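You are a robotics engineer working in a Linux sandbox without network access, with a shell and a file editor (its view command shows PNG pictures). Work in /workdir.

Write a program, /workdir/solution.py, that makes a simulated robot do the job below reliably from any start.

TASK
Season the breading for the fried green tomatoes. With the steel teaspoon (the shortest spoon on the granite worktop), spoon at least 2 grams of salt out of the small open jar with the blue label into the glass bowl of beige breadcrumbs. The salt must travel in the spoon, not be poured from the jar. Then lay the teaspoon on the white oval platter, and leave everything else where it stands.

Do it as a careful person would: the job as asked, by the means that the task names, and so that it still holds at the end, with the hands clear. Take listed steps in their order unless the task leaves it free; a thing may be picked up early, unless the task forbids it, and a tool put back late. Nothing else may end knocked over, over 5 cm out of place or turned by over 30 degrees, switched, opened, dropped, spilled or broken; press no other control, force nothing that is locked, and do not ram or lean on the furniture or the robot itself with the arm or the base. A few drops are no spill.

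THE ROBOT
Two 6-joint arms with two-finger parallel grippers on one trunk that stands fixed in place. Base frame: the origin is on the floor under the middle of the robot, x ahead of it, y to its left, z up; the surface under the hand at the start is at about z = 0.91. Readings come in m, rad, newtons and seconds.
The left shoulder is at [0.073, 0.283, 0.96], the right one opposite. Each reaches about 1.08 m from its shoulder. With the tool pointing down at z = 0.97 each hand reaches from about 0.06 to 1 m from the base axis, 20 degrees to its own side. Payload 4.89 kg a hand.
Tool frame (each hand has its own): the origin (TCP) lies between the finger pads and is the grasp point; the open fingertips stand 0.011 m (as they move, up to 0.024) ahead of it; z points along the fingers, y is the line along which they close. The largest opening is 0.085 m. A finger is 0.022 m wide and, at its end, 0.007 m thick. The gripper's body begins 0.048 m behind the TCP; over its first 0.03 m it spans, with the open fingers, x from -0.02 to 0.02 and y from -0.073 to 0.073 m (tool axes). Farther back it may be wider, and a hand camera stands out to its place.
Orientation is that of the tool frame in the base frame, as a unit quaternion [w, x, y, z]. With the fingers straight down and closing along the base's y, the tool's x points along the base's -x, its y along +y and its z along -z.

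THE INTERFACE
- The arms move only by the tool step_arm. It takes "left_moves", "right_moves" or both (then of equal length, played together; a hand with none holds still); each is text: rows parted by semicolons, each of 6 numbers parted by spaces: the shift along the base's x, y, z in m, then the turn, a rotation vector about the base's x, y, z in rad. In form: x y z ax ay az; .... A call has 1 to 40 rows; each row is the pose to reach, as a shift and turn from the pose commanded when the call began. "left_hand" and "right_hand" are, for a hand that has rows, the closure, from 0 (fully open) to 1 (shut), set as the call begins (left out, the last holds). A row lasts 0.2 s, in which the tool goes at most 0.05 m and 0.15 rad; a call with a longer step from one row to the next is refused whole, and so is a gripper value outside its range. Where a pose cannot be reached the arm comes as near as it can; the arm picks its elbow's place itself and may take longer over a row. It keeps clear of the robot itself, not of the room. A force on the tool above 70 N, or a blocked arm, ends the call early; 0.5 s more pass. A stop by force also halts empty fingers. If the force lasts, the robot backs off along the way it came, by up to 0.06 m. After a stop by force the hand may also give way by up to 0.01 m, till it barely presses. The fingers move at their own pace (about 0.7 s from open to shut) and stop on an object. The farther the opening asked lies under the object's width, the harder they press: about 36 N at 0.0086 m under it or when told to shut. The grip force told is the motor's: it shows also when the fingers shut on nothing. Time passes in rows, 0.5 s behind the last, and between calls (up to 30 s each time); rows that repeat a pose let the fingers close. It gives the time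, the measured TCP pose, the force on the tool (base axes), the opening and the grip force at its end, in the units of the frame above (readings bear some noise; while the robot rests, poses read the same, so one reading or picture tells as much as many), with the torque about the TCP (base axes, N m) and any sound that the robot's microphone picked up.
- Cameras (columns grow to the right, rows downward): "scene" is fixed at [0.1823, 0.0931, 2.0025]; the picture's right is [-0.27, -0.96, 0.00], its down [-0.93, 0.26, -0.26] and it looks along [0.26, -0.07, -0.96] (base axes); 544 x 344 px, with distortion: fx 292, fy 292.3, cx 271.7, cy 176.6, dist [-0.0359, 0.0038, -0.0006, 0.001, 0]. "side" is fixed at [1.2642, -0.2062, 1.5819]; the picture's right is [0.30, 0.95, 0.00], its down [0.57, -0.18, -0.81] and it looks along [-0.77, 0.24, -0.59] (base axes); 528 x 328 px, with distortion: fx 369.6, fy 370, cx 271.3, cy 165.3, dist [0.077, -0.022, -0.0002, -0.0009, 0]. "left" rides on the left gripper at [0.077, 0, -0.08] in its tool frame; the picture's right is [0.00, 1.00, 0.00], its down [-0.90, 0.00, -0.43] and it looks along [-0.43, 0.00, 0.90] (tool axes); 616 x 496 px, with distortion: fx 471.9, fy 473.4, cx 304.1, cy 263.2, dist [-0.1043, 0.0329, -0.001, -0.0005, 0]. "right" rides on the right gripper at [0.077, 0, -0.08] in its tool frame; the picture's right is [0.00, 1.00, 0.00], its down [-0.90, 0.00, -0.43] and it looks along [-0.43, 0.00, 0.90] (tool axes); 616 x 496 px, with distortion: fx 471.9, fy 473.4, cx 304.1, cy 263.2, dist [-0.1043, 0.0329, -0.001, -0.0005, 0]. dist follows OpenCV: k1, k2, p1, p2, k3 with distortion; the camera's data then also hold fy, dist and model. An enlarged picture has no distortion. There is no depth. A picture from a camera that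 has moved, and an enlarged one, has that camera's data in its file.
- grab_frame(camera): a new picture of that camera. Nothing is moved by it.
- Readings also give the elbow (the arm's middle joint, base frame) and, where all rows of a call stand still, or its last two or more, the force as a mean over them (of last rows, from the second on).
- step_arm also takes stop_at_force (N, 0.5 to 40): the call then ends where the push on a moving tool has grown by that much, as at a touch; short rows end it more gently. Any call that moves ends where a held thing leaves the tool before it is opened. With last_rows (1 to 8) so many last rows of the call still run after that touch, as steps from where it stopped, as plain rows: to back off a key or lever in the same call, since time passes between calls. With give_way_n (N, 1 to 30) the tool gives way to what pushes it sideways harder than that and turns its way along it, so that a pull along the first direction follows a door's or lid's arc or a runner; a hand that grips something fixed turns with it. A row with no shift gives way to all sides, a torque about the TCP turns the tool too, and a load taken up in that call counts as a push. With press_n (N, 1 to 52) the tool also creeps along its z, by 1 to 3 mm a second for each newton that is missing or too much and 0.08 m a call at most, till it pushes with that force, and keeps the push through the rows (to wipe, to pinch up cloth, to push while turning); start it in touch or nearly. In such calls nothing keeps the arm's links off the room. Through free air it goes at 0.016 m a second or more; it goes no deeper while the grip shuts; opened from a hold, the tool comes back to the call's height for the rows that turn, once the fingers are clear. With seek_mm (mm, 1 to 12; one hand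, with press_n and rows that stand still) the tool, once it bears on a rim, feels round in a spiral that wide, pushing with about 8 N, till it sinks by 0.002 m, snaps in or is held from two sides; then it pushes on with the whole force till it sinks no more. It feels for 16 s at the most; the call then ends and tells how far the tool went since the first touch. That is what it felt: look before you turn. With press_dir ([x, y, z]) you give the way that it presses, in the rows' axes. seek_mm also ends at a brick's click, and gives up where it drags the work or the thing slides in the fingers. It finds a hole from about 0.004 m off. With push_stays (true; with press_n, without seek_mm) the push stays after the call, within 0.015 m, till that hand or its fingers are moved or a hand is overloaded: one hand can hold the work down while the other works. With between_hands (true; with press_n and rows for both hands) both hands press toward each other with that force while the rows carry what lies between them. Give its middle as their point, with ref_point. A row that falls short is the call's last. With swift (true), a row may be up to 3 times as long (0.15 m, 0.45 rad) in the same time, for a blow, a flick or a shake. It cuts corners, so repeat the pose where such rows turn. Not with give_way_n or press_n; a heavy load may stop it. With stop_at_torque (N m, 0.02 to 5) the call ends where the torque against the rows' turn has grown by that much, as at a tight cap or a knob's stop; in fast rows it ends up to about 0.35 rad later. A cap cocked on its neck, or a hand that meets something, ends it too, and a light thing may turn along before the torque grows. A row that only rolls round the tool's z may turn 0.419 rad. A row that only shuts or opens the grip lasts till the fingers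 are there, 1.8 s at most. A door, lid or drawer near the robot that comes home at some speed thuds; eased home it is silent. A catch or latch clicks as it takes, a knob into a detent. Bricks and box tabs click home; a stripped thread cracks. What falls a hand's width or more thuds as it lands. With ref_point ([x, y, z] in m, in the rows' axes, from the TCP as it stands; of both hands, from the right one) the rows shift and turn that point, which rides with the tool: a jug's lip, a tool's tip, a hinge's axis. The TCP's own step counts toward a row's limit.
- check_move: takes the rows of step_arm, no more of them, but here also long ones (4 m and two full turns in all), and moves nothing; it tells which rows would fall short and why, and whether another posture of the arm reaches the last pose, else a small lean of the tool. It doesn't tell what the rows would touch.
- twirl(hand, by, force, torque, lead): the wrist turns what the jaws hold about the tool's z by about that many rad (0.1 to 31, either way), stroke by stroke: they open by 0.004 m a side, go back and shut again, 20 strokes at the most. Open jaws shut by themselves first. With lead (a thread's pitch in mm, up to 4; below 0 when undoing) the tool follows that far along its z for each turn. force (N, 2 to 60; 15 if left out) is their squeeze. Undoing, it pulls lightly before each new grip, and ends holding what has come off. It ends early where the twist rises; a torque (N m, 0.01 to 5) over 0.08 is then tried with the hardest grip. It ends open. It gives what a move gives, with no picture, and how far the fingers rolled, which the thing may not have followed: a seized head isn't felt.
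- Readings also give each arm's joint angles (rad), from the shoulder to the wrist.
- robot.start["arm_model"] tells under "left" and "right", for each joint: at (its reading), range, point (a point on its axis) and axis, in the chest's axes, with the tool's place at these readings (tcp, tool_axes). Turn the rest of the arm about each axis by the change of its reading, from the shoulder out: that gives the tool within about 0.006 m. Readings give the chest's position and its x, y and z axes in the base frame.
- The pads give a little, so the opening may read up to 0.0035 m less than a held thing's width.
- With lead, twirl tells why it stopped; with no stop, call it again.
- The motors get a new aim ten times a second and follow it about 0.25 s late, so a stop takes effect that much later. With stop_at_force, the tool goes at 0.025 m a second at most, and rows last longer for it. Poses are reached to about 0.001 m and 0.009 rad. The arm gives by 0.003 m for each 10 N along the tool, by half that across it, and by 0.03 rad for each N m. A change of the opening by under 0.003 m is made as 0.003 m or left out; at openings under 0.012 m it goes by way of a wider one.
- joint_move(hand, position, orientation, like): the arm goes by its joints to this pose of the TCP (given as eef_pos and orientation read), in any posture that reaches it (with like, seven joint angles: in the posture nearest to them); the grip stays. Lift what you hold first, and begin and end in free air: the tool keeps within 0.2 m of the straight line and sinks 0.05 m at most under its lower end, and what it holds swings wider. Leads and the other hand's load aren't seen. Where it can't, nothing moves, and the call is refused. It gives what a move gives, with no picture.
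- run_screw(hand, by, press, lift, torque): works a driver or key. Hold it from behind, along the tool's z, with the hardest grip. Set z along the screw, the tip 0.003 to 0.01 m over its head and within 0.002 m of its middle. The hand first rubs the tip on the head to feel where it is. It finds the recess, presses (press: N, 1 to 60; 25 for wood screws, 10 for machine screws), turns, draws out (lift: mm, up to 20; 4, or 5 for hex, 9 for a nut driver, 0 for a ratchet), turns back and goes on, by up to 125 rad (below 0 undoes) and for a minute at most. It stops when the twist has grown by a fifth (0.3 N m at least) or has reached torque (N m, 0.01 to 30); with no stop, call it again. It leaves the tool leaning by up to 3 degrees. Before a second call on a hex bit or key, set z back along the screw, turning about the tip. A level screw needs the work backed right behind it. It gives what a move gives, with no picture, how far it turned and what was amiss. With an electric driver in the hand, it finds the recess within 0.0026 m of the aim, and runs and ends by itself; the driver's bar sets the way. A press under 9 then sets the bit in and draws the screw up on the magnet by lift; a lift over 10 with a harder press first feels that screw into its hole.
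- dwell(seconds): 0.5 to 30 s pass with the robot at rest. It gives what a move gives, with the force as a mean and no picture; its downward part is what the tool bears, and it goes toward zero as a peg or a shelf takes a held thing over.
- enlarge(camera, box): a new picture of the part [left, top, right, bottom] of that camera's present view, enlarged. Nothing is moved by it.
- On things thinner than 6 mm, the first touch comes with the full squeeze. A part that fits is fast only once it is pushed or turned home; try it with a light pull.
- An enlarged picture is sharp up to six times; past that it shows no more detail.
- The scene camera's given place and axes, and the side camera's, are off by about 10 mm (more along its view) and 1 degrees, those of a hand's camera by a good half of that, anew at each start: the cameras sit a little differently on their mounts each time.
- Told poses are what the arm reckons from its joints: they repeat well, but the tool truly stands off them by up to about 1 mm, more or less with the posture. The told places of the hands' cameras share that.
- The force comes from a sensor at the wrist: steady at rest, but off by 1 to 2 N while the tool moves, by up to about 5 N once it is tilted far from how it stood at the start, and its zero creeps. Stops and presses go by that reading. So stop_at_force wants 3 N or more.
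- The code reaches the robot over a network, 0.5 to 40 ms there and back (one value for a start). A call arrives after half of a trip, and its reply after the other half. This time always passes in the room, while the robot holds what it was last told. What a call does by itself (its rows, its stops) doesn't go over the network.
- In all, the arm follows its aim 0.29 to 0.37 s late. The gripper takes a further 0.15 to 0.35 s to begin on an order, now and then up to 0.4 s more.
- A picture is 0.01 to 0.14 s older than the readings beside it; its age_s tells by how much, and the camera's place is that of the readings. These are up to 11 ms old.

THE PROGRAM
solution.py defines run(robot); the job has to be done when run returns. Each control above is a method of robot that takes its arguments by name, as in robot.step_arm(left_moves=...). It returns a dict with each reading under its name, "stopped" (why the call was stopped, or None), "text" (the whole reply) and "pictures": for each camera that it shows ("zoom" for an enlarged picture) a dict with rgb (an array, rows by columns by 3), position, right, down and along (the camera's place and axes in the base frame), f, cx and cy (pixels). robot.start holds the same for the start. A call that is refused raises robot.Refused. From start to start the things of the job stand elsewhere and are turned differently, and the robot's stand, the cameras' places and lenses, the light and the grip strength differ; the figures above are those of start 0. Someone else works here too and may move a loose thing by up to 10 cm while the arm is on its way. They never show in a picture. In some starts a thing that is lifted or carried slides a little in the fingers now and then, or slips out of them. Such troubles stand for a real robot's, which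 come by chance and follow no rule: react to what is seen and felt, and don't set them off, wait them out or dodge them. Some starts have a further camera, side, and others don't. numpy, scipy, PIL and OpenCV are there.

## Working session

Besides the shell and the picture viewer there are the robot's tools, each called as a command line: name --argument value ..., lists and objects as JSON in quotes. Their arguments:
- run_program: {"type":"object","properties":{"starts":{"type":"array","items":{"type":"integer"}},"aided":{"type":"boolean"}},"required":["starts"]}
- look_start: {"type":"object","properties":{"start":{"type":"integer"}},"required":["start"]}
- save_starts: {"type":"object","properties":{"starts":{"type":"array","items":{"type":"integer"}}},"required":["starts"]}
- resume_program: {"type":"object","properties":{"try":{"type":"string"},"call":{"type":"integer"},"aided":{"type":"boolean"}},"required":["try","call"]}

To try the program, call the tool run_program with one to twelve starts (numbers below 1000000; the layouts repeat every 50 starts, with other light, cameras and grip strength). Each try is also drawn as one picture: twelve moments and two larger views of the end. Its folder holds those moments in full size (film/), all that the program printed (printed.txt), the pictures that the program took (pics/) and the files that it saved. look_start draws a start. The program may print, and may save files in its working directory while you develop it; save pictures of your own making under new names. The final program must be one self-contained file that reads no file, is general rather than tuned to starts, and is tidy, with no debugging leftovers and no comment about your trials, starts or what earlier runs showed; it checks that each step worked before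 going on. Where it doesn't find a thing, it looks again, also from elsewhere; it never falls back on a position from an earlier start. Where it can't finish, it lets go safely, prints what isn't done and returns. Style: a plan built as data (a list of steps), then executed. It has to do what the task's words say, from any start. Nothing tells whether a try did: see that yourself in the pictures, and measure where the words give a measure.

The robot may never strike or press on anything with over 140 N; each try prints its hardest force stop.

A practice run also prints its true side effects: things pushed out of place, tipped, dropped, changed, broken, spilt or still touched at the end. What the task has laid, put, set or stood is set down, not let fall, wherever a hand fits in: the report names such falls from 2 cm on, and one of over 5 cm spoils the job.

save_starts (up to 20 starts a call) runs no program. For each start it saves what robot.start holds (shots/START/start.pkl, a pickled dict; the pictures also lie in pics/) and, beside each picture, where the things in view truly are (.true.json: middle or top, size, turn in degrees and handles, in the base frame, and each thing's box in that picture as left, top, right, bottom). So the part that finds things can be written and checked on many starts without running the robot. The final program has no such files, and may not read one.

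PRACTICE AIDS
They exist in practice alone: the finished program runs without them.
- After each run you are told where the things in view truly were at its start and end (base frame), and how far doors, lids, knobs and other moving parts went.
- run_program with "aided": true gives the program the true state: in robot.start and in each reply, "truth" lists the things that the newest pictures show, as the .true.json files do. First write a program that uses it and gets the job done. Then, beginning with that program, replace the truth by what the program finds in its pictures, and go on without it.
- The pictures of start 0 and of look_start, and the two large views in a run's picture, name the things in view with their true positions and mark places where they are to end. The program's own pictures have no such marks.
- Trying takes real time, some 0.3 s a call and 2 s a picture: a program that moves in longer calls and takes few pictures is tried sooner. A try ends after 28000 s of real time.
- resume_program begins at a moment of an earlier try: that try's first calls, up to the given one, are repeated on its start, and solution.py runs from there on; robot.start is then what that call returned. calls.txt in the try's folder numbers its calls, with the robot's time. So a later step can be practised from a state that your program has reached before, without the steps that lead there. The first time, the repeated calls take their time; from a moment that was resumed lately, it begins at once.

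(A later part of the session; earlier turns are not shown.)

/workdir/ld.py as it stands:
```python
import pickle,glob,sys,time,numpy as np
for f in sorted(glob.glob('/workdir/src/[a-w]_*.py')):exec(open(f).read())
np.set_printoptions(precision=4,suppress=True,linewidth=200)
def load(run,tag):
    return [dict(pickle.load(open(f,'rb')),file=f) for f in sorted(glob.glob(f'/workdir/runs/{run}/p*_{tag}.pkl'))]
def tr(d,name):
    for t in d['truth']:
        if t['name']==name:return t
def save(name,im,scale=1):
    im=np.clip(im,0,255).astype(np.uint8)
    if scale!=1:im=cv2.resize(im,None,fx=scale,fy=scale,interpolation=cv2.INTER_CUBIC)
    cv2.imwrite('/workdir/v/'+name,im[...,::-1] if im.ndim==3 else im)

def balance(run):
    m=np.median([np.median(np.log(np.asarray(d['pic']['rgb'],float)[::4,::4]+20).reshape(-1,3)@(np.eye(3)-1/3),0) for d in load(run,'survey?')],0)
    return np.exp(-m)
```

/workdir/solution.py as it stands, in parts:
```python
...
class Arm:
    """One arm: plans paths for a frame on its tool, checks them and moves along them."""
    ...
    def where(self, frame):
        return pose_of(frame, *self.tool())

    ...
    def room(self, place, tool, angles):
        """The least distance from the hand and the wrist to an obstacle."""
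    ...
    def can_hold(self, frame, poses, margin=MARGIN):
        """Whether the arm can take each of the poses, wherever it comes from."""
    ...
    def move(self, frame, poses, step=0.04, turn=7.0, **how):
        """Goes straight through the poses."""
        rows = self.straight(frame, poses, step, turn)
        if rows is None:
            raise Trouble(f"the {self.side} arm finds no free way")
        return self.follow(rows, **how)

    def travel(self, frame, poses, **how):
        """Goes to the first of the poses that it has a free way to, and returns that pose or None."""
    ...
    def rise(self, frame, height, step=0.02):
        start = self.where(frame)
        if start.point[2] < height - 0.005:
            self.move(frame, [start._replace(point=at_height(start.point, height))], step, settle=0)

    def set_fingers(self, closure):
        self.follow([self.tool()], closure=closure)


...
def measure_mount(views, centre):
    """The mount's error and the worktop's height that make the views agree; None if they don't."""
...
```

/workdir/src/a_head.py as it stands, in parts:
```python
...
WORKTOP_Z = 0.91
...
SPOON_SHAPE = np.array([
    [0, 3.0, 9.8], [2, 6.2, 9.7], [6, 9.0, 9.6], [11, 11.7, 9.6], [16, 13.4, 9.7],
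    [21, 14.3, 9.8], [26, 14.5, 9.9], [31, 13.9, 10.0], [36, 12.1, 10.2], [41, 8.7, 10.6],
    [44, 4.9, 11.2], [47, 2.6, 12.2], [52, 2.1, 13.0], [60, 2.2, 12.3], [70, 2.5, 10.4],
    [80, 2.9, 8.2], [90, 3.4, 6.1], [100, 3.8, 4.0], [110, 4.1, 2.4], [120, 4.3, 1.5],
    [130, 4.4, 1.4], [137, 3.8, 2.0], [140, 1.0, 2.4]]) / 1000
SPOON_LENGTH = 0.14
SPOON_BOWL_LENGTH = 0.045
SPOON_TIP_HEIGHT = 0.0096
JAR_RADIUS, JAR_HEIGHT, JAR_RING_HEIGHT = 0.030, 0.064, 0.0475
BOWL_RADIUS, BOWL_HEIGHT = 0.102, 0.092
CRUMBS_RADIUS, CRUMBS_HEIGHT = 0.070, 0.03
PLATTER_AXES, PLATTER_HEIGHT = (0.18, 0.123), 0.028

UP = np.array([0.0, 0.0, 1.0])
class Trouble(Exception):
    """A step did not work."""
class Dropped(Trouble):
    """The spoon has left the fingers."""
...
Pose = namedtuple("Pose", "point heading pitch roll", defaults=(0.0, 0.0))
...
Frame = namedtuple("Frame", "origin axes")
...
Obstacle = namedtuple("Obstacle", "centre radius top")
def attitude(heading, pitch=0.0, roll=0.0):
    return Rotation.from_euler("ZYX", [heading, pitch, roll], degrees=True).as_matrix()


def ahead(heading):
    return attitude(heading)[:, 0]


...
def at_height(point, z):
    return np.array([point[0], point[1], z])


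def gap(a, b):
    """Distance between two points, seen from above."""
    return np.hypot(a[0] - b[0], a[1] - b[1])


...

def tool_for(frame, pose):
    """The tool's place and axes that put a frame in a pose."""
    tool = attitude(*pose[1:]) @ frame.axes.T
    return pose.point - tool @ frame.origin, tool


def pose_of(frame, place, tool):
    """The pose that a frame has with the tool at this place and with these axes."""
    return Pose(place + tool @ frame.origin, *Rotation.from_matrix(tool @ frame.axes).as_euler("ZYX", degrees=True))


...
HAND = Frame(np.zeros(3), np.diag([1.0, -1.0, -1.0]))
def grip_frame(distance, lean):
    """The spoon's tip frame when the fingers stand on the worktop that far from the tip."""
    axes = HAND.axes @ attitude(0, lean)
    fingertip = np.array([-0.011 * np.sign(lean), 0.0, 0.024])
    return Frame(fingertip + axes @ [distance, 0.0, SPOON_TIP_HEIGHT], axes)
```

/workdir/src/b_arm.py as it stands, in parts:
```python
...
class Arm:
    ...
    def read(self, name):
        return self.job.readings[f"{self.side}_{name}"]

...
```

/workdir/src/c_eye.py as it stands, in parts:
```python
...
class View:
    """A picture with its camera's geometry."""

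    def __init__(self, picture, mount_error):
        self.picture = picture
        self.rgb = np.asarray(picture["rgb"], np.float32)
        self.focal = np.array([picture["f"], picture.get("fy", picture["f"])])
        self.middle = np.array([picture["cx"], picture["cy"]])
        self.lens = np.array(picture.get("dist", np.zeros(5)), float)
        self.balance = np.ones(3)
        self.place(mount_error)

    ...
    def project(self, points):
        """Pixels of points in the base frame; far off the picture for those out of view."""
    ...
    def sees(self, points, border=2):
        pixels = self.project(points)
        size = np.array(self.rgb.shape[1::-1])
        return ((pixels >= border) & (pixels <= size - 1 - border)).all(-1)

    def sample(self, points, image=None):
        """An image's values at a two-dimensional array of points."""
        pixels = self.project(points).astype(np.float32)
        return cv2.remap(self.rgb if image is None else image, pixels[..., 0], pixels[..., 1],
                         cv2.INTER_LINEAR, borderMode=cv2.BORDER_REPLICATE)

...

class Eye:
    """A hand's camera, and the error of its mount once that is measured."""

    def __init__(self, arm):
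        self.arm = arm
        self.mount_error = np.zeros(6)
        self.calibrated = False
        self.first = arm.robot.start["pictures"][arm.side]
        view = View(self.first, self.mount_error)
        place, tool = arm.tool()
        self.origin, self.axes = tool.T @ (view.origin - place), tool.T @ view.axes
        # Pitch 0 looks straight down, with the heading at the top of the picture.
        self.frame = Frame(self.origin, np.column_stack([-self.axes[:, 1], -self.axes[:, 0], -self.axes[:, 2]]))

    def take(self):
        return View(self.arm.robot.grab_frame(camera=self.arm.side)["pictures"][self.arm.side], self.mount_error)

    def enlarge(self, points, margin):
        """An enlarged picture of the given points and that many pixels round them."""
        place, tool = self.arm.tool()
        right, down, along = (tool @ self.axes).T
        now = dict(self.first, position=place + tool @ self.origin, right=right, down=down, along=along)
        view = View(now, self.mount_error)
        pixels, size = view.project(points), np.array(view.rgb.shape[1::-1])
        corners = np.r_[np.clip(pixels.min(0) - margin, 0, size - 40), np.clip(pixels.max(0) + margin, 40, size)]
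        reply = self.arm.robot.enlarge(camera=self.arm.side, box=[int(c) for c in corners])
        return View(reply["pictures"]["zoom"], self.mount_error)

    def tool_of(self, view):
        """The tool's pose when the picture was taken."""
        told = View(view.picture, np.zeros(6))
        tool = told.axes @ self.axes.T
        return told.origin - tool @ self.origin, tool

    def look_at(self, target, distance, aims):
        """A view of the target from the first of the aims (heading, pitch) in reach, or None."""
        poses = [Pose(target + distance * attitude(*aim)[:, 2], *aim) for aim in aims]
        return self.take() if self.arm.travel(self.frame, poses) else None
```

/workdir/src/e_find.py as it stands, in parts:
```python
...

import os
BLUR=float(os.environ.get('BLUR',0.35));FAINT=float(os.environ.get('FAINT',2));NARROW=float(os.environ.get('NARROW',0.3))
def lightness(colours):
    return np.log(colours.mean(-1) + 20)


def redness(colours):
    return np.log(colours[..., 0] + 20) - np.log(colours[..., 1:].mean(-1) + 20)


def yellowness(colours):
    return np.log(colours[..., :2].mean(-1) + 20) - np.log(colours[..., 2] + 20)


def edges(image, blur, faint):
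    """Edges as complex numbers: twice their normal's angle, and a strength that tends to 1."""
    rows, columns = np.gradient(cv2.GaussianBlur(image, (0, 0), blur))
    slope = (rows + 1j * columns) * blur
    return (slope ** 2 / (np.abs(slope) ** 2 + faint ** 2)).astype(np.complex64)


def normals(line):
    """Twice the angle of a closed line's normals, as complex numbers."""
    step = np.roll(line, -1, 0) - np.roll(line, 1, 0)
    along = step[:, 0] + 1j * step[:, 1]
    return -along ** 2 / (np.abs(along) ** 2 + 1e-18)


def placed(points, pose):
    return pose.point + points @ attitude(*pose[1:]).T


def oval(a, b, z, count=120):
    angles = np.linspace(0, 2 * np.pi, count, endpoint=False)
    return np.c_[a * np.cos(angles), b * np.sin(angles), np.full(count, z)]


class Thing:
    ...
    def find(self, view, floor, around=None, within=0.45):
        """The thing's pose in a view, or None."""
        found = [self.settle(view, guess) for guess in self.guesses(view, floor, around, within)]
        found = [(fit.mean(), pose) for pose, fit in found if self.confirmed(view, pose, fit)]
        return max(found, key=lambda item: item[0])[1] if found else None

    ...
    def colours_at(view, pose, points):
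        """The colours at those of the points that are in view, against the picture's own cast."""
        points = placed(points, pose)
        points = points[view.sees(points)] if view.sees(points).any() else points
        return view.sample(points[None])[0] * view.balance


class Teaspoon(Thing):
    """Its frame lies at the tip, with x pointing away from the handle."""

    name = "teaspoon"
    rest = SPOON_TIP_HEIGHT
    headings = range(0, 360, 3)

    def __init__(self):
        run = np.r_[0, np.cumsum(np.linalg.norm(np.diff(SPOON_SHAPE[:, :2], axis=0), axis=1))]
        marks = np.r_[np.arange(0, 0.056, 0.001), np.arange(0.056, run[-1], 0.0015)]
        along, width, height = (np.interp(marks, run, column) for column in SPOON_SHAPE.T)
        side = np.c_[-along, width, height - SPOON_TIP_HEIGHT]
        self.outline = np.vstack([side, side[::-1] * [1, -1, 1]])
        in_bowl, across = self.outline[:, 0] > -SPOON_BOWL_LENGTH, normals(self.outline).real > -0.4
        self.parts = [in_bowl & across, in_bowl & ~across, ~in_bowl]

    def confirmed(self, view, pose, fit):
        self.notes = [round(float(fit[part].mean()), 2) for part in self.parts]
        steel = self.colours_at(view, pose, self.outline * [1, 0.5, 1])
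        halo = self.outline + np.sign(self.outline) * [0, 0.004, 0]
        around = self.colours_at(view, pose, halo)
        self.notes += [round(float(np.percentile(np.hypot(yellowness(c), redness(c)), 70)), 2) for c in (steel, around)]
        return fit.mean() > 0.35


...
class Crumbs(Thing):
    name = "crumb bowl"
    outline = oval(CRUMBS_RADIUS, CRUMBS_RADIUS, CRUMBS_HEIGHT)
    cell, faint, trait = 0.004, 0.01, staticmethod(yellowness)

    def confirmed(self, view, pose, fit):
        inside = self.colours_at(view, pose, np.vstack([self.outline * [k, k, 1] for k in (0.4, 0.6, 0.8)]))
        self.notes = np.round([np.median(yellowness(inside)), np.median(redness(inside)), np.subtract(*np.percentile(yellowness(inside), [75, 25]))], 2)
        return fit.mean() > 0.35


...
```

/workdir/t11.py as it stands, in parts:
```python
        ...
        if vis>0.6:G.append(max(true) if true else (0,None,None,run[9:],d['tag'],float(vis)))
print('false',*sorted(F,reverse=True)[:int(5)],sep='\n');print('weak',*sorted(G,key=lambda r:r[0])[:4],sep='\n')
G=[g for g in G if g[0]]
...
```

View /workdir/v/a.png

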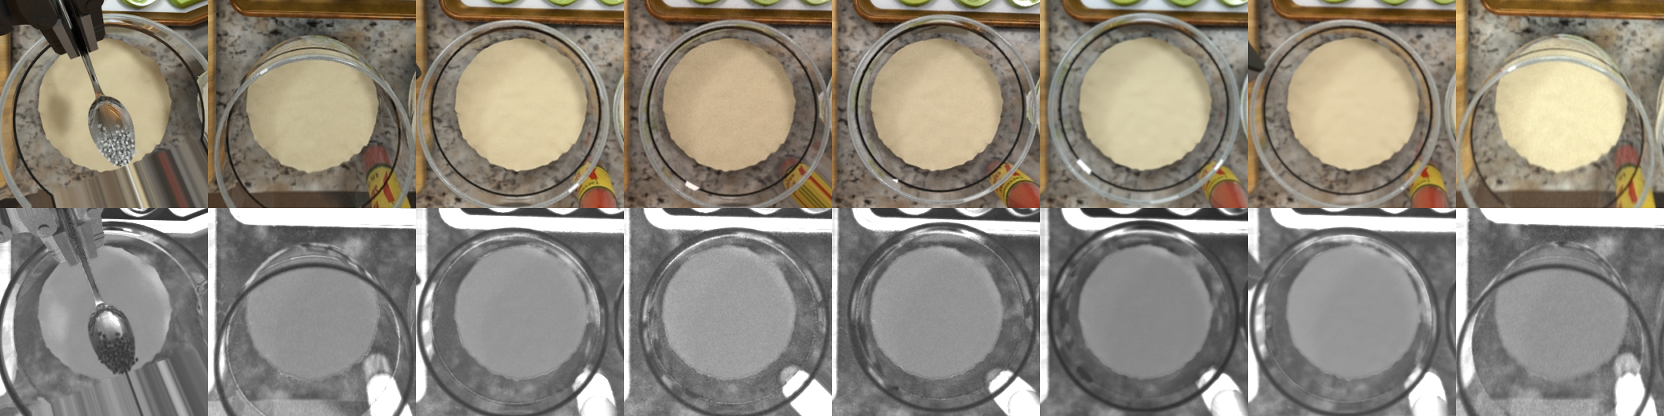

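```bash
cd /workdir && python3 - <<'E'
s=open('src/a_head.py').read()
s=s.replace("0.070, 0.03\n","0.083, 0.029\n")
open('src/a_head.py','w').write(s)
s=open('src/e_find.py').read()
s=s.replace("cell, faint, trait = 0.004, 0.01, staticmethod(yellowness)","cell, faint = 0.003, 0.02")
s=s.replace("np.subtract(*np.percentile(yellowness(inside), [75, 25]))], 2)","np.mean(np.abs(yellowness(inside) - np.median(yellowness(inside))) < 0.04)], 2)")
open('src/e_find.py','w').write(s)
s=open('t11.py').read().replace("[:int(5)]","[:9]")
open('t11.py','w').write(s)
E
python3 t11.py crumbs 1 'survey?' overbowlfull & python3 t11.py crumbs 0 'survey?' > o1.txt; wait; tail -3 o1.txt
```

```text
false
(0.61, [0.05, 0.03, 1.0], [6.7, 207.0], '2', 'survey1', 1.0)
(0.56, [0.05, 0.03, 1.0], [3.8, 209.8], '16', 'survey1', 1.0)
(0.55, [0.05, 0.03, 1.0], [4.6, 212.9], '11', 'survey1', 1.0)
(0.5, [0.06, 0.04, 0.98], [-1.9, 205.3], '19', 'survey1', 1.0)
(0.48, [0.05, 0.03, 0.99], [-0.5, 204.5], '12', 'survey1', 1.0)
(0.45, [0.06, 0.04, 0.98], [-5.3, 206.3], '25', 'survey1', 1.0)
(0.44, [0.04, 0.03, 0.93], [4.7, 202.5], '1', 'survey0', 1.0)
(0.31, [0.18, 0.13, 0.88], [17.6, 24.4], '20', 'survey1', 1.0)
(0.29, [0.18, 0.07, 0.1], [-279.8, 10.1], '11', 'survey0', 0.0)
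weak
(0.49, [0.19, 0.14, 0.71], [0.6, 0.3], '13', 'overbowlfull', 0.94)
(0.61, [0.18, 0.12, 0.94], [0.5, 1.4], '1', 'survey0', 1.0)
(0.61, [0.17, 0.1, 0.96], [0.9, 2.0], '4', 'survey0', 1.0)
(0.63, [0.18, 0.13, 1.0], [-0.3, 0.0], '16', 'survey1', 1.0)
12 score [0.61 0.65] notes [[0.17, 0.185, 0.19], [0.1, 0.13, 0.15], [0.71, 1.0, 1.0]]
overbowlfull 1 mean [0.6 0.3] sd [0. 0.] | survey0 3 mean [0.9 1.2] sd [0.3 0.7] | survey1 8 mean [0.  0.7] sd [0.5 0.9] | 
(0.53, [0.18, 0.13, 1.0], [-7.6, 8.1], '2', 'survey1', 1.0)
11 score [0.46 0.59] notes [[0.17, 0.18, 0.19], [0.1, 0.13, 0.15], [0.92, 1.0, 1.0]]
survey0 3 mean [-3.5  4.5] sd [3.  3.5] | survey1 8 mean [0.7 2.6] sd [6.1 5.8] | 
```

```bash
cd /workdir && python3 - <<'E'
s=open('src/e_find.py').read()
s=s.replace("import os\nBLUR=float(os.environ.get('BLUR',0.35));FAINT=float(os.environ.get('FAINT',2));NARROW=float(os.environ.get('NARROW',0.3))\n","")
s=s.replace("BLUR *","0.35 *").replace("FAINT *","2 *").replace("NARROW","0.3")
i=s.index('class Teaspoon(Thing):')
s=s[:i]+'''def spoon_outline(length):
    """The outline of so much of the teaspoon, from the tip on."""
    run = np.r_[0, np.cumsum(np.linalg.norm(np.diff(SPOON_SHAPE[:, :2], axis=0), axis=1))]
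    marks = np.r_[np.arange(0, 0.056, 0.001), np.arange(0.056, run[-1], 0.0015)]
    along, width, height = (np.interp(marks, run, column) for column in SPOON_SHAPE.T)
    side = np.c_[-along, width, height - SPOON_TIP_HEIGHT][along <= length]
    return np.vstack([side, side[::-1] * [1, -1, 1]])


class Teaspoon(Thing):
    """Its frame lies at the tip, with x pointing away from the handle. Longer spoons don't match."""

    name = "teaspoon"
    outline = spoon_outline(SPOON_LENGTH)
    rest = SPOON_TIP_HEIGHT
    headings = range(0, 360, 3)

    def __init__(self):
        in_bowl, across = self.outline[:, 0] > -SPOON_BOWL_LENGTH, normals(self.outline).real > -0.4
        self.parts = [in_bowl & across, in_bowl & ~across, ~in_bowl]

    def confirmed(self, view, pose, fit):
        beside = self.colours_at(view, pose, self.outline + np.sign(self.outline) * [0, 0.004, 0])
        tinted = np.percentile(np.hypot(yellowness(beside), redness(beside)), 70) > 0.15
        return fit.mean() > (0.52 if tinted else 0.42) and min(fit[part].mean() for part in self.parts) > 0.25


class HeldSpoon(Thing):
    """The part of the teaspoon that stands out of the fingers."""

    outline = spoon_outline(0.064)

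    def grip_seen(self, view, tool, grip):
        """The spoon's frame on the tool, which may have slid or sagged from the given one; or None."""
        pivot = np.array([-0.085, 0.0, -0.003])

        def frame_for(values):
            slide, sag, side = values * self.cell
            axes = grip.axes @ attitude(0, np.degrees(sag / -pivot[0]))
            return Frame(grip.origin + grip.axes @ pivot + axes @ ([slide, side, 0] - pivot), axes)

        grid = [range(-20, 21, 2), range(-15, 16, 3), [0]]
        pose, fit = self.fit(view, lambda values: pose_of(frame_for(values), *tool), grid)
        self.score = fit.mean()
        if fit.mean() < 0.3:
            return None
        return Frame(tool[1].T @ (pose.point - tool[0]), tool[1].T @ attitude(*pose[1:]))

    @staticmethod
    def grams(view, pose):
        """The salt in the spoon, judged by how much of its bowl is covered with grains."""
        cell = 0.00015
        along, across = np.meshgrid(np.arange(0.001, 0.036, cell), np.arange(-0.012, 0.012, cell), indexing="ij")
        points = placed(np.stack([-along, across, np.full_like(along, -0.002)], -1), pose)
        inside = np.abs(across) < np.interp(along, SPOON_SHAPE[:, 0], SPOON_SHAPE[:, 1]) - 0.003
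        grain = np.abs(edges(lightness(view.sample(points)), 1.2, 0.04))
        covered = cv2.GaussianBlur(grain, (0, 0), 0.0012 / cell) > 0.35
        area = (covered & inside & view.sees(points)).sum() * cell ** 2
        return 2.5 * (area / 0.00042) ** 1.7


class Jar(Thing):
    """Known by the red ring round its open neck, which sets it apart from its red cap."""

    name = "salt jar"
    outline = oval(JAR_RADIUS, JAR_RADIUS, JAR_RING_HEIGHT)
    cell, faint, trait = 0.0012, 0.04, staticmethod(redness)

    def confirmed(self, view, pose, fit):
        ring, inside = (redness(self.colours_at(view, pose, oval(r, r, JAR_RING_HEIGHT)))
                        for r in (JAR_RADIUS - 0.0012, JAR_RADIUS / 2))
        return fit.mean() > 0.4 and np.median(ring) > 0.3 > np.median(inside)


class Crumbs(Thing):
    """An even beige disc, yellower than buttermilk or flour and paler than wood."""

    name = "bowl of breadcrumbs"
    outline = oval(CRUMBS_RADIUS, CRUMBS_RADIUS, CRUMBS_HEIGHT)
    cell = 0.003

    def confirmed(self, view, pose, fit):
        inside = self.colours_at(view, pose, np.vstack([self.outline * [k, k, 1] for k in (0.4, 0.6, 0.8)]))
        return fit.mean() > 0.38 and np.mean(np.abs(yellowness(inside) - 0.2) < 0.085) > 0.6


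class Platter(Thing):
    """A smooth white oval, with x along its length."""

    name = "platter"
    outline = oval(*PLATTER_AXES, PLATTER_HEIGHT, 240)
    headings = range(0, 180, 6)
    cell, faint = 0.003, 0.01

    def confirmed(self, view, pose, fit):
        inside = self.colours_at(view, pose, self.outline * [0.8, 0.8, 0.7])
        smooth = np.median(np.abs(np.diff(lightness(inside)))) < 0.015
        return fit.mean() > 0.45 and smooth and np.mean(np.abs(yellowness(inside)) < 0.06) > 0.7


TEASPOON, HELD_SPOON, JAR, CRUMBS, PLATTER = Teaspoon(), HeldSpoon(), Jar(), Crumbs(), Platter()


'''
open('src/e_find.py','w').write(s)

s=open('src/c_eye.py').read()
s=s.replace("    def __init__(self, picture, mount_error):","    def __init__(self, picture, mount_error=np.zeros(6), balance=np.ones(3)):").replace("self.balance = np.ones(3)","self.balance = balance")
i=s.index('class Eye:')
s=s[:i]+'''class Eye:
    """A hand's camera, with its colour cast and, once that is measured, the error of its mount."""

    def __init__(self, arm):
        self.arm = arm
        self.mount_error = np.zeros(6)
        self.first = arm.robot.start["pictures"][arm.side]
        self.casts = [self.cast(self.first)]
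        view = View(self.first)
        place, tool = arm.tool()
        self.origin, self.axes = tool.T @ (view.origin - place), tool.T @ view.axes
        # Pitch 0 looks straight down, with the heading at the top of the picture.
        self.frame = Frame(self.origin, -self.axes[:, [1, 0, 2]])

    @staticmethod
    def cast(picture):
        logs = np.log(np.asarray(picture["rgb"], float)[::4, ::4].reshape(-1, 3) + 20)
        return np.median(logs - logs.mean(1, keepdims=True), 0)

    def view_of(self, picture):
        return View(picture, self.mount_error, np.exp(-np.median(self.casts, 0)))

    def take(self):
        picture = self.arm.robot.grab_frame(camera=self.arm.side)["pictures"][self.arm.side]
        self.casts.append(self.cast(picture))
        return self.view_of(picture)

    def enlarge(self, points, margin):
        """An enlarged picture of the given points and that many pixels round them."""
        place, tool = self.arm.tool()
        right, down, along = (tool @ self.axes).T
        view = self.view_of(dict(self.first, position=place + tool @ self.origin, right=right, down=down, along=along))
        pixels, size = view.project(points), np.array(view.rgb.shape[1::-1])
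        corners = np.r_[np.clip(pixels.min(0) - margin, 0, size - 40), np.clip(pixels.max(0) + margin, 40, size)]
        reply = self.arm.robot.enlarge(camera=self.arm.side, box=[int(corner) for corner in corners])
        return self.view_of(reply["pictures"]["zoom"])

    def tool_of(self, view):
        """The tool's place and axes when the picture was taken."""
        told = View(view.picture)
        tool = Rotation.from_matrix(told.axes @ self.axes.T).as_matrix()
        return told.origin - tool @ self.origin, tool

    def look_at(self, target, distance, aims):
        """A view of the target from the first of the aims (heading, pitch) in reach, or None."""
        poses = [Pose(target + distance * attitude(*aim)[:, 2], *aim) for aim in aims]
        return self.take() if self.arm.travel(self.frame, poses) else None


'''
open('src/c_eye.py','w').write(s)
s=open('src/a_head.py').read()
s=s.replace("PLATTER_AXES, PLATTER_HEIGHT = (0.18, 0.123), 0.028","PLATTER_AXES, PLATTER_HEIGHT, PLATTER_FLOOR = (0.18, 0.123), 0.028, 0.006")
s=s.replace('''def tool_for(frame''','''def raised(pose, by):
    return pose._replace(point=pose.point + by * UP)


def turned(pose, by, distance):
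    """A pose turned about the upright through a point that far behind its origin."""
    heading = pose.heading + by
    return pose._replace(point=pose.point + distance * (ahead(heading) - ahead(pose.heading)), heading=heading)


def angle_between(a, b):
    return abs((a - b + 180) % 360 - 180)


def tool_for(frame''')
open('src/a_head.py','w').write(s)
E
cat > src/f_job.py <<'E'
# ------------------------------------------------------------------ the job

WANTED_GRAMS, AIMED_GRAMS = 2.0, 3.6    # the second allows for a misjudged spoonful
HALF_OPEN, SHUT = 0.7, 1.0
TOUCH = 4.0                             # N
CLEAR = 0.125                           # height at which hand and spoon pass over jar and bowl

Grip = namedtuple("Grip", "distance lean")
# Leaning back, the hand can tip the spoon steeply into the jar, and the camera sees into its bowl.
WORKING_GRIP = Grip(0.092, 30)
TURNING_GRIPS = [Grip(0.062, 0), Grip(0.092, 0), Grip(0.092, 15), Grip(0.062, -15), Grip(0.11, 0)]

# The hand that is not needed waits here.
PARKED = Pose(np.array([0.24, -0.42, 1.61]), 180, 38, 36)
# Spots that are looked at in turn; together they cover the worktop within reach.
LOOKOUTS = [(0.36, 0.22), (0.76, 0.14), (0.38, -0.14), (0.62, -0.08), (0.36, -0.34), (0.42, 0.48), (0.72, 0.42),
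            (0.42, 0.04)]

# The way of the spoon's tip through the jar: ahead of its axis (mm), over the worktop (mm), pitch.
OVER_JAR = (15, 80, 10)
INTO_JAR = [(12, 56, 40), (-2, 44, 70), (-6, 28, 80)]
THROUGH_SALT = [(-5, 6.5, 78), (8, 6.5, 65), (22.5, 6.5, 54), (22.5, 20, 45), (22.5, 30, 37.5), (22.5, 40, 28.5),
                (22.5, 50, 18.5), (22.5, 60, 9), (20, 80, -8)]
# Its way over the middle of the crumbs: over the worktop (mm), heading past the arm's own, pitch, roll.
OVER_BOWL = (130, 32, -8, 0)
TIPPING = [(95, 42, 20, -20), (70, 62, 65, -70)]


class Job:
    """What is known of the scene and of the work done, and the actions that the plan calls."""

    def __init__(self, robot):
        self.robot, self.readings = robot, robot.start
        self.worktop = WORKTOP_Z
        self.arm, self.idle_arm = Arm(self, "left"), Arm(self, "right")
        self.eye = self.arm.eye
        self.seen = {}              # each thing's pose when it was last seen
        self.grip = None            # the spoon's frame on the tool while it is held
        self.resting_place = None   # where the spoon lay when it was taken
        self.grip_is_good = self.dipping = False
        self.parked = self.calibrated = self.laid = False
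        self.load = self.added = 0.0

    # -------------------------------------------------------------- state

    def obstacles(self):
        sizes = {CRUMBS: (BOWL_RADIUS, BOWL_HEIGHT)}
        if not self.dipping:
            sizes[JAR] = (JAR_RADIUS, JAR_HEIGHT)
        return [Obstacle(self.seen[thing].point, radius, self.worktop + height)
                for thing, (radius, height) in sizes.items() if thing in self.seen]

    def check_grip(self):
        left = "left the tool" in (self.readings["stopped"] or "") or self.arm.read("gripper_width") < 0.0012
        if self.grip and left:
            self.seen[TEASPOON] = self.arm.where(self.grip)
            self.grip, self.load = None, 0.0
            raise Dropped("the teaspoon slipped out of the fingers")

    @property
    def seasoned(self):
        return self.added >= AIMED_GRAMS

    # -------------------------------------------------------------- looking

    def get_clear(self):
        """Goes straight up till hand and spoon are above jar and bowl."""
        place, tool = self.arm.tool()
        points = np.vstack([Arm.HULL] + ([self.grip.origin] if self.grip else []))
        lowest = (place + points @ tool.T)[:, 2].min()
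        self.arm.rise(HAND, place[2] + self.worktop + CLEAR - 0.02 - lowest)
        self.dipping = False

    def look_down(self, spot, distance=0.44):
        """A view of a spot from above, with the least turn of the wrist; None if out of reach."""
        self.get_clear()
        target = at_height(spot, self.worktop)
        now, outward = self.arm.where(self.eye.frame).heading, self.arm.outward(target)
        headings = sorted(outward + np.arange(60, 301, 30), key=lambda heading: angle_between(heading, now))
        pitches = (0,) if self.load else (0, -15, 15)
        return self.eye.look_at(target, distance, [(heading, pitch) for pitch in pitches for heading in headings])

    def notice(self, thing, view, floor=0.0):
        """Looks for a thing in the present view and keeps its pose."""
        pose = thing.find(view, self.worktop + floor) if view else None
        if pose and thing is TEASPOON and view.origin[2] > self.worktop + 0.3:
            closer = self.eye.enlarge(placed(thing.outline, pose), 30)
            pose = thing.find(closer, self.worktop + floor, pose.point, 0.17)
        if pose:
            self.seen[thing] = pose
        return pose

    def search(self, things):
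        """Finds things anew: first round where they last were, then all over the worktop."""
        last = [self.seen[thing].point for thing in things if thing in self.seen]
        spots = last + sorted(LOOKOUTS, key=lambda spot: gap(spot, last[0])) if last else LOOKOUTS
        for distance, spot in product((0.44, 0.32), spots):
            view = self.look_down(spot, distance)
            things = [thing for thing in things if not self.notice(thing, view)]
            if not things:
                return
        raise Trouble("could not find the " + " and the ".join(thing.name for thing in things))

    def hover(self, thing, pose_over, tolerance, step=0.04):
        """Brings the spoon over a thing till a fresh look finds the thing where it was expected."""
        for _ in range(5):
            expected, pose = self.seen[thing], pose_over(self.seen[thing])
            if gap(self.arm.where(self.grip).point, pose.point) > 0.012:
                self.get_clear()
                self.carry_to(pose._replace(point=at_height(pose.point, max(pose.point[2], self.worktop + CLEAR))))
            self.arm.move(self.grip, [pose], step)
            if not self.notice(thing, self.eye.take()):
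                self.search([thing])
            elif gap(self.seen[thing].point, expected.point) < tolerance:
                return self.seen[thing]
        raise Trouble(f"the {thing.name} does not stay where it is seen")

    def inspect_spoon(self):
        """Measures how the spoon sits in the fingers, and returns the grams of salt on it."""
        view = self.eye.enlarge(placed(HELD_SPOON.outline, self.arm.where(self.grip)), 45)
        tool = self.eye.tool_of(view)
        grip = HELD_SPOON.grip_seen(view, tool, self.grip)
        if grip is None:
            self.grip_is_good = False
            return 0.0
        self.grip, wanted = grip, grip_frame(*WORKING_GRIP)
        slide, _, sag = wanted.axes.T @ (grip.origin - wanted.origin)
        self.grip_is_good = -0.005 < slide < 0.02 and -0.016 < sag < 0.008
        return HELD_SPOON.grams(view, pose_of(grip, *tool))

    # -------------------------------------------------------------- handling the spoon

    def grasp_pose(self, spoon, grip, margin=Arm.MARGIN):
        """The pose of a grip's frame for taking the spoon, a little askew if need be; or None."""
        for askew in (0, 3, -3, 6, -6, 9, -9):
            pose = turned(spoon, askew, grip.distance)
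            if self.arm.can_hold(grip_frame(*grip), [pose, raised(pose, CLEAR)], margin):
                return pose
        return None

    def pinch(self, grip):
        """Comes down on the spoon, looking on the way, and shuts the fingers on its handle."""
        frame, pose = grip_frame(*grip), self.grasp_pose(self.seen[TEASPOON], grip)
        self.get_clear()
        if not pose or not self.arm.travel(frame, [raised(pose, CLEAR)], closure=HALF_OPEN):
            raise Trouble("no free way to the teaspoon")
        for height in (0.03, 0.012):
            expected, view = self.seen[TEASPOON], self.eye.take()
            self.notice(JAR, view)
            spoon = self.notice(TEASPOON, view)
            if spoon is None:
                self.search([TEASPOON])
            pose = spoon and self.grasp_pose(spoon, grip)
            if not pose or gap(spoon.point, expected.point) > 0.012 or angle_between(spoon.heading, expected.heading) > 8:
                raise Trouble("the teaspoon is not where it was")
            self.arm.move(frame, [raised(pose, height)], step=0.02)
        self.touch_down(frame, pose)
        self.arm.move(frame, [raised(self.arm.where(frame), 0.001)])
        self.arm.set_fingers(SHUT)
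        if not 0.0015 < self.arm.read("gripper_width") < 0.011:
            self.arm.set_fingers(HALF_OPEN)
            raise Trouble("the fingers missed the teaspoon's handle")
        self.grip, self.resting_place = frame, pose

    def touch_down(self, frame, pose):
        if not self.arm.move(frame, [raised(pose, -0.012)], step=0.001, touch=TOUCH):
            raise Trouble("felt nothing under the hand")

    def carry_to(self, pose):
        if self.load:
            self.arm.move(self.grip, [pose], step=0.025, turn=5)
        elif not self.arm.travel(self.grip, [pose]):
            raise Trouble("no free way for the teaspoon")

    def set_down(self, pose):
        """Lowers the spoon from above the pose till it lies, and lets go."""
        frame = self.grip
        self.arm.move(frame, [raised(pose, 0.014)], step=0.02)
        self.touch_down(frame, pose)
        self.grip, self.load, self.seen[TEASPOON] = None, 0.0, pose
        self.arm.set_fingers(HALF_OPEN)
        self.get_clear()

    def in_jar(self, jar, heading, stations):
        return [Pose(jar.point + ahead(heading) * out / 1000 + UP * height / 1000, heading, pitch)
                for out, height, pitch in stations]

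    def in_bowl(self, bowl, stations):
        outward = self.arm.outward(bowl.point)
        poses = [Pose(bowl.point + UP * height / 1000, outward + turn, pitch, roll)
                 for height, turn, pitch, roll in stations]
        return [pose._replace(point=pose.point + attitude(*pose[1:]) @ [0.012, 0, 0]) for pose in poses]

    # -------------------------------------------------------------- the plan's actions

    def park_idle_arm(self):
        for arm in (self.idle_arm, self.arm):
            arm.rise(HAND, self.worktop + 0.32, step=0.04)
        if not self.idle_arm.travel(HAND, [PARKED]):
            raise Trouble("no free way for the idle arm")
        self.parked = True

    def survey(self):
        self.search([thing for thing in (TEASPOON, JAR, CRUMBS, PLATTER) if thing not in self.seen])

    def calibrate(self):
        spoon, jar = self.seen[TEASPOON].point, self.seen[JAR].point
        views = []
        for spot in (at_height(spoon + share * (jar - spoon), self.worktop) for share in (0.3, 0.6)):
            outward = self.arm.outward(spot)
            for turn, pitch, distance in ((105, 0, 0.42), (60, 10, 0.25), (130, -10, 0.3), (210, 25, 0.25)):
                aims = [(outward + turn + more, pitch + lean) for more in (0, -30, 30) for lean in (0, 10, -10)]
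                views.append(self.eye.look_at(spot, distance, aims))
            views = [view for view in views if view]
            measured = measure_mount(views, spot) if len(views) > 2 else None
            if measured:
                self.eye.mount_error, self.worktop = measured
                self.calibrated = True
                for thing in (TEASPOON, JAR):
                    self.seen[thing] = thing.find(views[0], self.worktop) or self.seen[thing]
                return
        raise Trouble("the camera's views of the worktop do not agree")

    def turn_spoon(self):
        """Lays the spoon the other way round where the working grip is out of reach or room."""
        spoon = self.seen[TEASPOON]
        for by, grip in product((180, 160, 200, 140, 220, 120, 240, 90, 270, 60, 300), TURNING_GRIPS):
            goal = turned(spoon, by, SPOON_LENGTH / 2)
            beside_jar = min(gap(point, self.seen[JAR].point) for point in placed(TEASPOON.outline, goal))
            if (beside_jar > JAR_RADIUS + 0.008 and self.grasp_pose(spoon, grip)
                    and self.arm.can_hold(grip_frame(*grip), [goal, raised(goal, CLEAR)])
                    and self.grasp_pose(goal, WORKING_GRIP, margin=0.012)):
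                break
        else:
            raise Trouble("there is no room to take the teaspoon")
        self.pinch(grip)
        self.grip_is_good = False
        lift = 0.03 if gap(goal.point, self.seen[JAR].point) > 0.19 < gap(spoon.point, self.seen[JAR].point) else 0.09
        self.arm.rise(self.grip, goal.point[2] + lift)
        self.carry_to(raised(goal, lift))
        self.set_down(goal)

    def take_spoon(self):
        self.pinch(WORKING_GRIP)
        self.get_clear()
        self.inspect_spoon()

    def put_spoon_back(self):
        self.get_clear()
        self.carry_to(raised(self.resting_place, CLEAR))
        self.set_down(self.resting_place)

    def fill_spoon(self):
        def heading_at(jar):
            stations = [OVER_JAR] + INTO_JAR + THROUGH_SALT
            for heading in self.arm.outward(jar.point) + np.array([105, 90, 120, 75, 135, 60, 150, 45, 180, 210]):
                if self.arm.can_hold(self.grip, self.in_jar(jar, heading, stations), margin=-0.01):
                    return heading
            raise Trouble("the jar is out of reach")

        jar = self.hover(JAR, lambda jar: self.in_jar(jar, heading_at(jar), [OVER_JAR])[0], 0.004, step=0.02)
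        self.inspect_spoon()
        if not self.grip_is_good:
            raise Trouble("the teaspoon has shifted in the fingers")
        heading, self.dipping = heading_at(jar), True
        self.arm.move(self.grip, self.in_jar(jar, heading, INTO_JAR), step=0.01, turn=5, settle=0)
        self.arm.move(self.grip, self.in_jar(jar, heading, THROUGH_SALT), step=0.003, turn=2.5)
        self.dipping = False
        self.load = max(self.inspect_spoon(), 0.01)

    def empty_spoon(self):
        bowl = self.hover(CRUMBS, lambda bowl: self.in_bowl(bowl, [OVER_BOWL])[0], 0.015)
        before = self.inspect_spoon()
        poses = self.in_bowl(bowl, TIPPING + TIPPING[:1] + [OVER_BOWL])
        self.arm.move(self.grip, poses[:2], step=0.02, turn=5, settle=4)
        self.arm.move(self.grip, poses[2:])
        after = self.inspect_spoon()
        self.added += max(before - after, 0.0)
        self.load = 0.0

    def lay_spoon(self):
        def pose_on(platter):
            for turn, shift in product((0, 180, 30, 210, -30, 150, 60, 240, -60, 120), (0, 0.03, -0.03)):
                heading = platter.heading + turn
                middle = platter.point + shift * ahead(platter.heading) + UP * (PLATTER_FLOOR + SPOON_TIP_HEIGHT)
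                pose = Pose(middle + SPOON_LENGTH / 2 * ahead(heading), heading)
                if self.arm.can_hold(self.grip, [pose, raised(pose, 0.24)]):
                    return pose
            raise Trouble("the platter is out of reach")

        platter = self.hover(PLATTER, lambda platter: raised(pose_on(platter), 0.24), 0.015)
        self.inspect_spoon()
        self.set_down(pose_on(platter))
        self.check_platter()

    def check_platter(self):
        view = self.look_down(self.seen[PLATTER].point)
        platter, spoon = self.notice(PLATTER, view), self.notice(TEASPOON, view, PLATTER_FLOOR)
        if not (platter and spoon):
            self.search([PLATTER, TEASPOON])
        platter, spoon = self.seen[PLATTER], self.seen[TEASPOON]
        on_platter = (placed(TEASPOON.outline, spoon) - platter.point) @ attitude(platter.heading)
        self.laid = np.linalg.norm(on_platter[:, :2] / PLATTER_AXES, axis=1).max() < 0.9

    def let_go(self):
        """Leaves things safe: the spoon laid down, the hand up."""
        for action in (self.put_spoon_back, self.get_clear) if self.grip else (self.get_clear,):
            try:
                action()
            except (Trouble, self.robot.Refused) as trouble:
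                print(f"Could not {action.__name__.replace('_', ' ')}: {trouble}.")


# ------------------------------------------------------------------ the plan

# The first step that is due is done next, so a slip or a thin spoonful leads back by itself.
Step = namedtuple("Step", "name action due tries")

PLAN = [
    Step("park the idle arm", Job.park_idle_arm, lambda job: not job.parked, 2),
    Step("find the things", Job.survey, lambda job: len(job.seen) < 4, 2),
    Step("measure the camera's mount", Job.calibrate, lambda job: not job.calibrated, 2),
    Step("turn the teaspoon within reach", Job.turn_spoon,
         lambda job: not (job.grip or job.laid or job.grasp_pose(job.seen[TEASPOON], WORKING_GRIP)), 6),
    Step("take the teaspoon", Job.take_spoon, lambda job: not (job.grip or job.laid), 12),
    Step("empty the teaspoon over the breadcrumbs", Job.empty_spoon, lambda job: job.load > 0, 10),
    Step("put the teaspoon down for a new grip", Job.put_spoon_back,
         lambda job: job.grip and not (job.grip_is_good or job.seasoned), 6),
    Step("fill the teaspoon with salt", Job.fill_spoon, lambda job: not job.seasoned, 10),
    Step("lay the teaspoon on the platter", Job.lay_spoon, lambda job: not job.laid, 4),
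]


def run(robot):
    job = Job(robot)
    tries = dict.fromkeys(PLAN, 0)
    while step := next((step for step in PLAN if step.due(job)), None):
        tries[step] += 1
        if tries[step] > step.tries:
            print(f"Giving up: could not {step.name}.")
            break
        try:
            step.action(job)
        except (Trouble, robot.Refused) as trouble:
            print(f"While trying to {step.name}: {trouble}.")
    job.let_go()
    print(f"About {job.added:.1f} g of salt went into the breadcrumbs.")
    if job.added < WANTED_GRAMS:
        print(f"Not done: that is less than {WANTED_GRAMS:.0f} g.")
    print("The teaspoon lies on the platter." if job.laid else "Not done: the teaspoon is not on the platter.")
E
cat > dev_log.py <<'E'


# ---- development logging
import pickle,time
ALIAS={'bowl of breadcrumbs':'crumb bowl','platter':'serving platter'}
def truth(job,name):
    for t in job.robot.truth:
        if t['name']==ALIAS.get(name,name):return t
class Spy:
    def __init__(s,robot): s.r=robot;s.start=robot.start;s.Refused=robot.Refused;s.truth=list(robot.start.get('truth') or []);s.n=0;s.tag='';s.log=open('log.txt','w')
    def say(s,*a):print(s.n,*a,file=s.log,flush=True)
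    def __getattr__(s,name):
        f=getattr(s.r,name)
        def g(**kw):
            r=f(**kw);s.n+=1;j=s.job
            if r.get('truth'):
                names={t['name'] for t in r['truth']}
                s.truth=list(r['truth'])+[t for t in s.truth if t['name'] not in names]
            if r.get('pictures'):
                tag=s.tag+('_zoom' if name=='enlarge' else '')
                pickle.dump(dict(pic=list(r['pictures'].values())[0],truth=s.truth,tag=tag,mount=j.eye.mount_error,worktop=j.worktop,balance=np.exp(-np.median(j.eye.casts,0)),grip=j.grip and tuple(j.grip),eye=(j.eye.origin,j.eye.axes)),open(f'p{s.n:03d}_{tag}.pkl','wb'))
            if r.get('stopped') and 'as much as was asked' not in r['stopped']:print('STOP',s.n,'t=%.0f'%r['t'],r['stopped'][:150],np.round(r['left_eef_pos'],3))
            if name=='check_move' and 'fall short' in r['text']:s.say('CHECK',r['text'][:300])
            if r.get('sound') : print('SOUND',s.n,r['sound'])
            return r
        return g
_init=Job.__init__
def _i(self,robot):robot.job=self;_init(self,robot)
Job.__init__=_i
_notice=Job.notice
def _n(self,thing,view,floor=0.0):
    p=_notice(self,thing,view,floor);t=truth(self,thing.name);e=''
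    if p and t:
        c=p.point-(0.07*ahead(p.heading) if thing is TEASPOON else 0);e=np.round((c-t['centre'])[:2]*1000,1).tolist()
        if thing is TEASPOON:e+=[round(float((p.heading-t['yaw']+180)%360-180),1),'tilt',t['tilt']]
    self.robot.say('notice',thing.name,p and (p.point.round(3).tolist(),round(float(p.heading))),e);return p
Job.notice=_n
_insp=Job.inspect_spoon
def _s(self):
    old=self.robot.tag;self.robot.tag+='_held';g=_insp(self);self.robot.tag=old;w=grip_frame(*WORKING_GRIP);t=truth(self,'teaspoon');P=self.arm.where(self.grip);e=''
    if t:
        c=placed(np.array([-0.07,0,-0.0026]),P);e=f"err {np.round(attitude(*P[1:]).T@(np.array(t['centre'])-c)*1000,1)} tilt {t['tilt']} vs {P.pitch:.1f} jar {truth(self,'salt jar')['centre']} {truth(self,'salt jar')['tilt']}"
    self.robot.say('held',np.round(w.axes.T@(self.grip.origin-w.origin)*1000,1),f'score {HELD_SPOON.score:.2f} g {g:.2f} w',self.arm.read('gripper_width'),self.arm.read('grip_force'),e);return g
Job.inspect_spoon=_s
def _wrap(step):
    def act(job):
        job.robot.tag=step.action.__name__;job.robot.say('==',step.name,'t=%.0f'%job.readings['t']);STEPS.append(step.action.__name__.split('_')[0])
        try:step.action(job)
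        except Exception as e:job.robot.say('!!',repr(e));raise
        finally:
            if step.action is Job.fill_spoon:STEPS[-1]+='(%.1f)'%job.load
    return step._replace(action=act)
STEPS=[];PLAN[:]=map(_wrap,PLAN)
_run=run
def run(robot):
    try:_run(Spy(robot))
    finally:print(*STEPS[3:])
E
cat > build.sh <<'E'
#!/bin/bash
cd /workdir; if [ "$1" = final ]; then cat src/[a-w]_*.py > solution.py; else cat src/[a-w]_*.py dev_log.py $2 > solution.py; fi; python3 -m py_compile solution.py && wc -l solution.py
E
chmod +x build.sh; ./build.sh
```

```text
1155 solution.py
```

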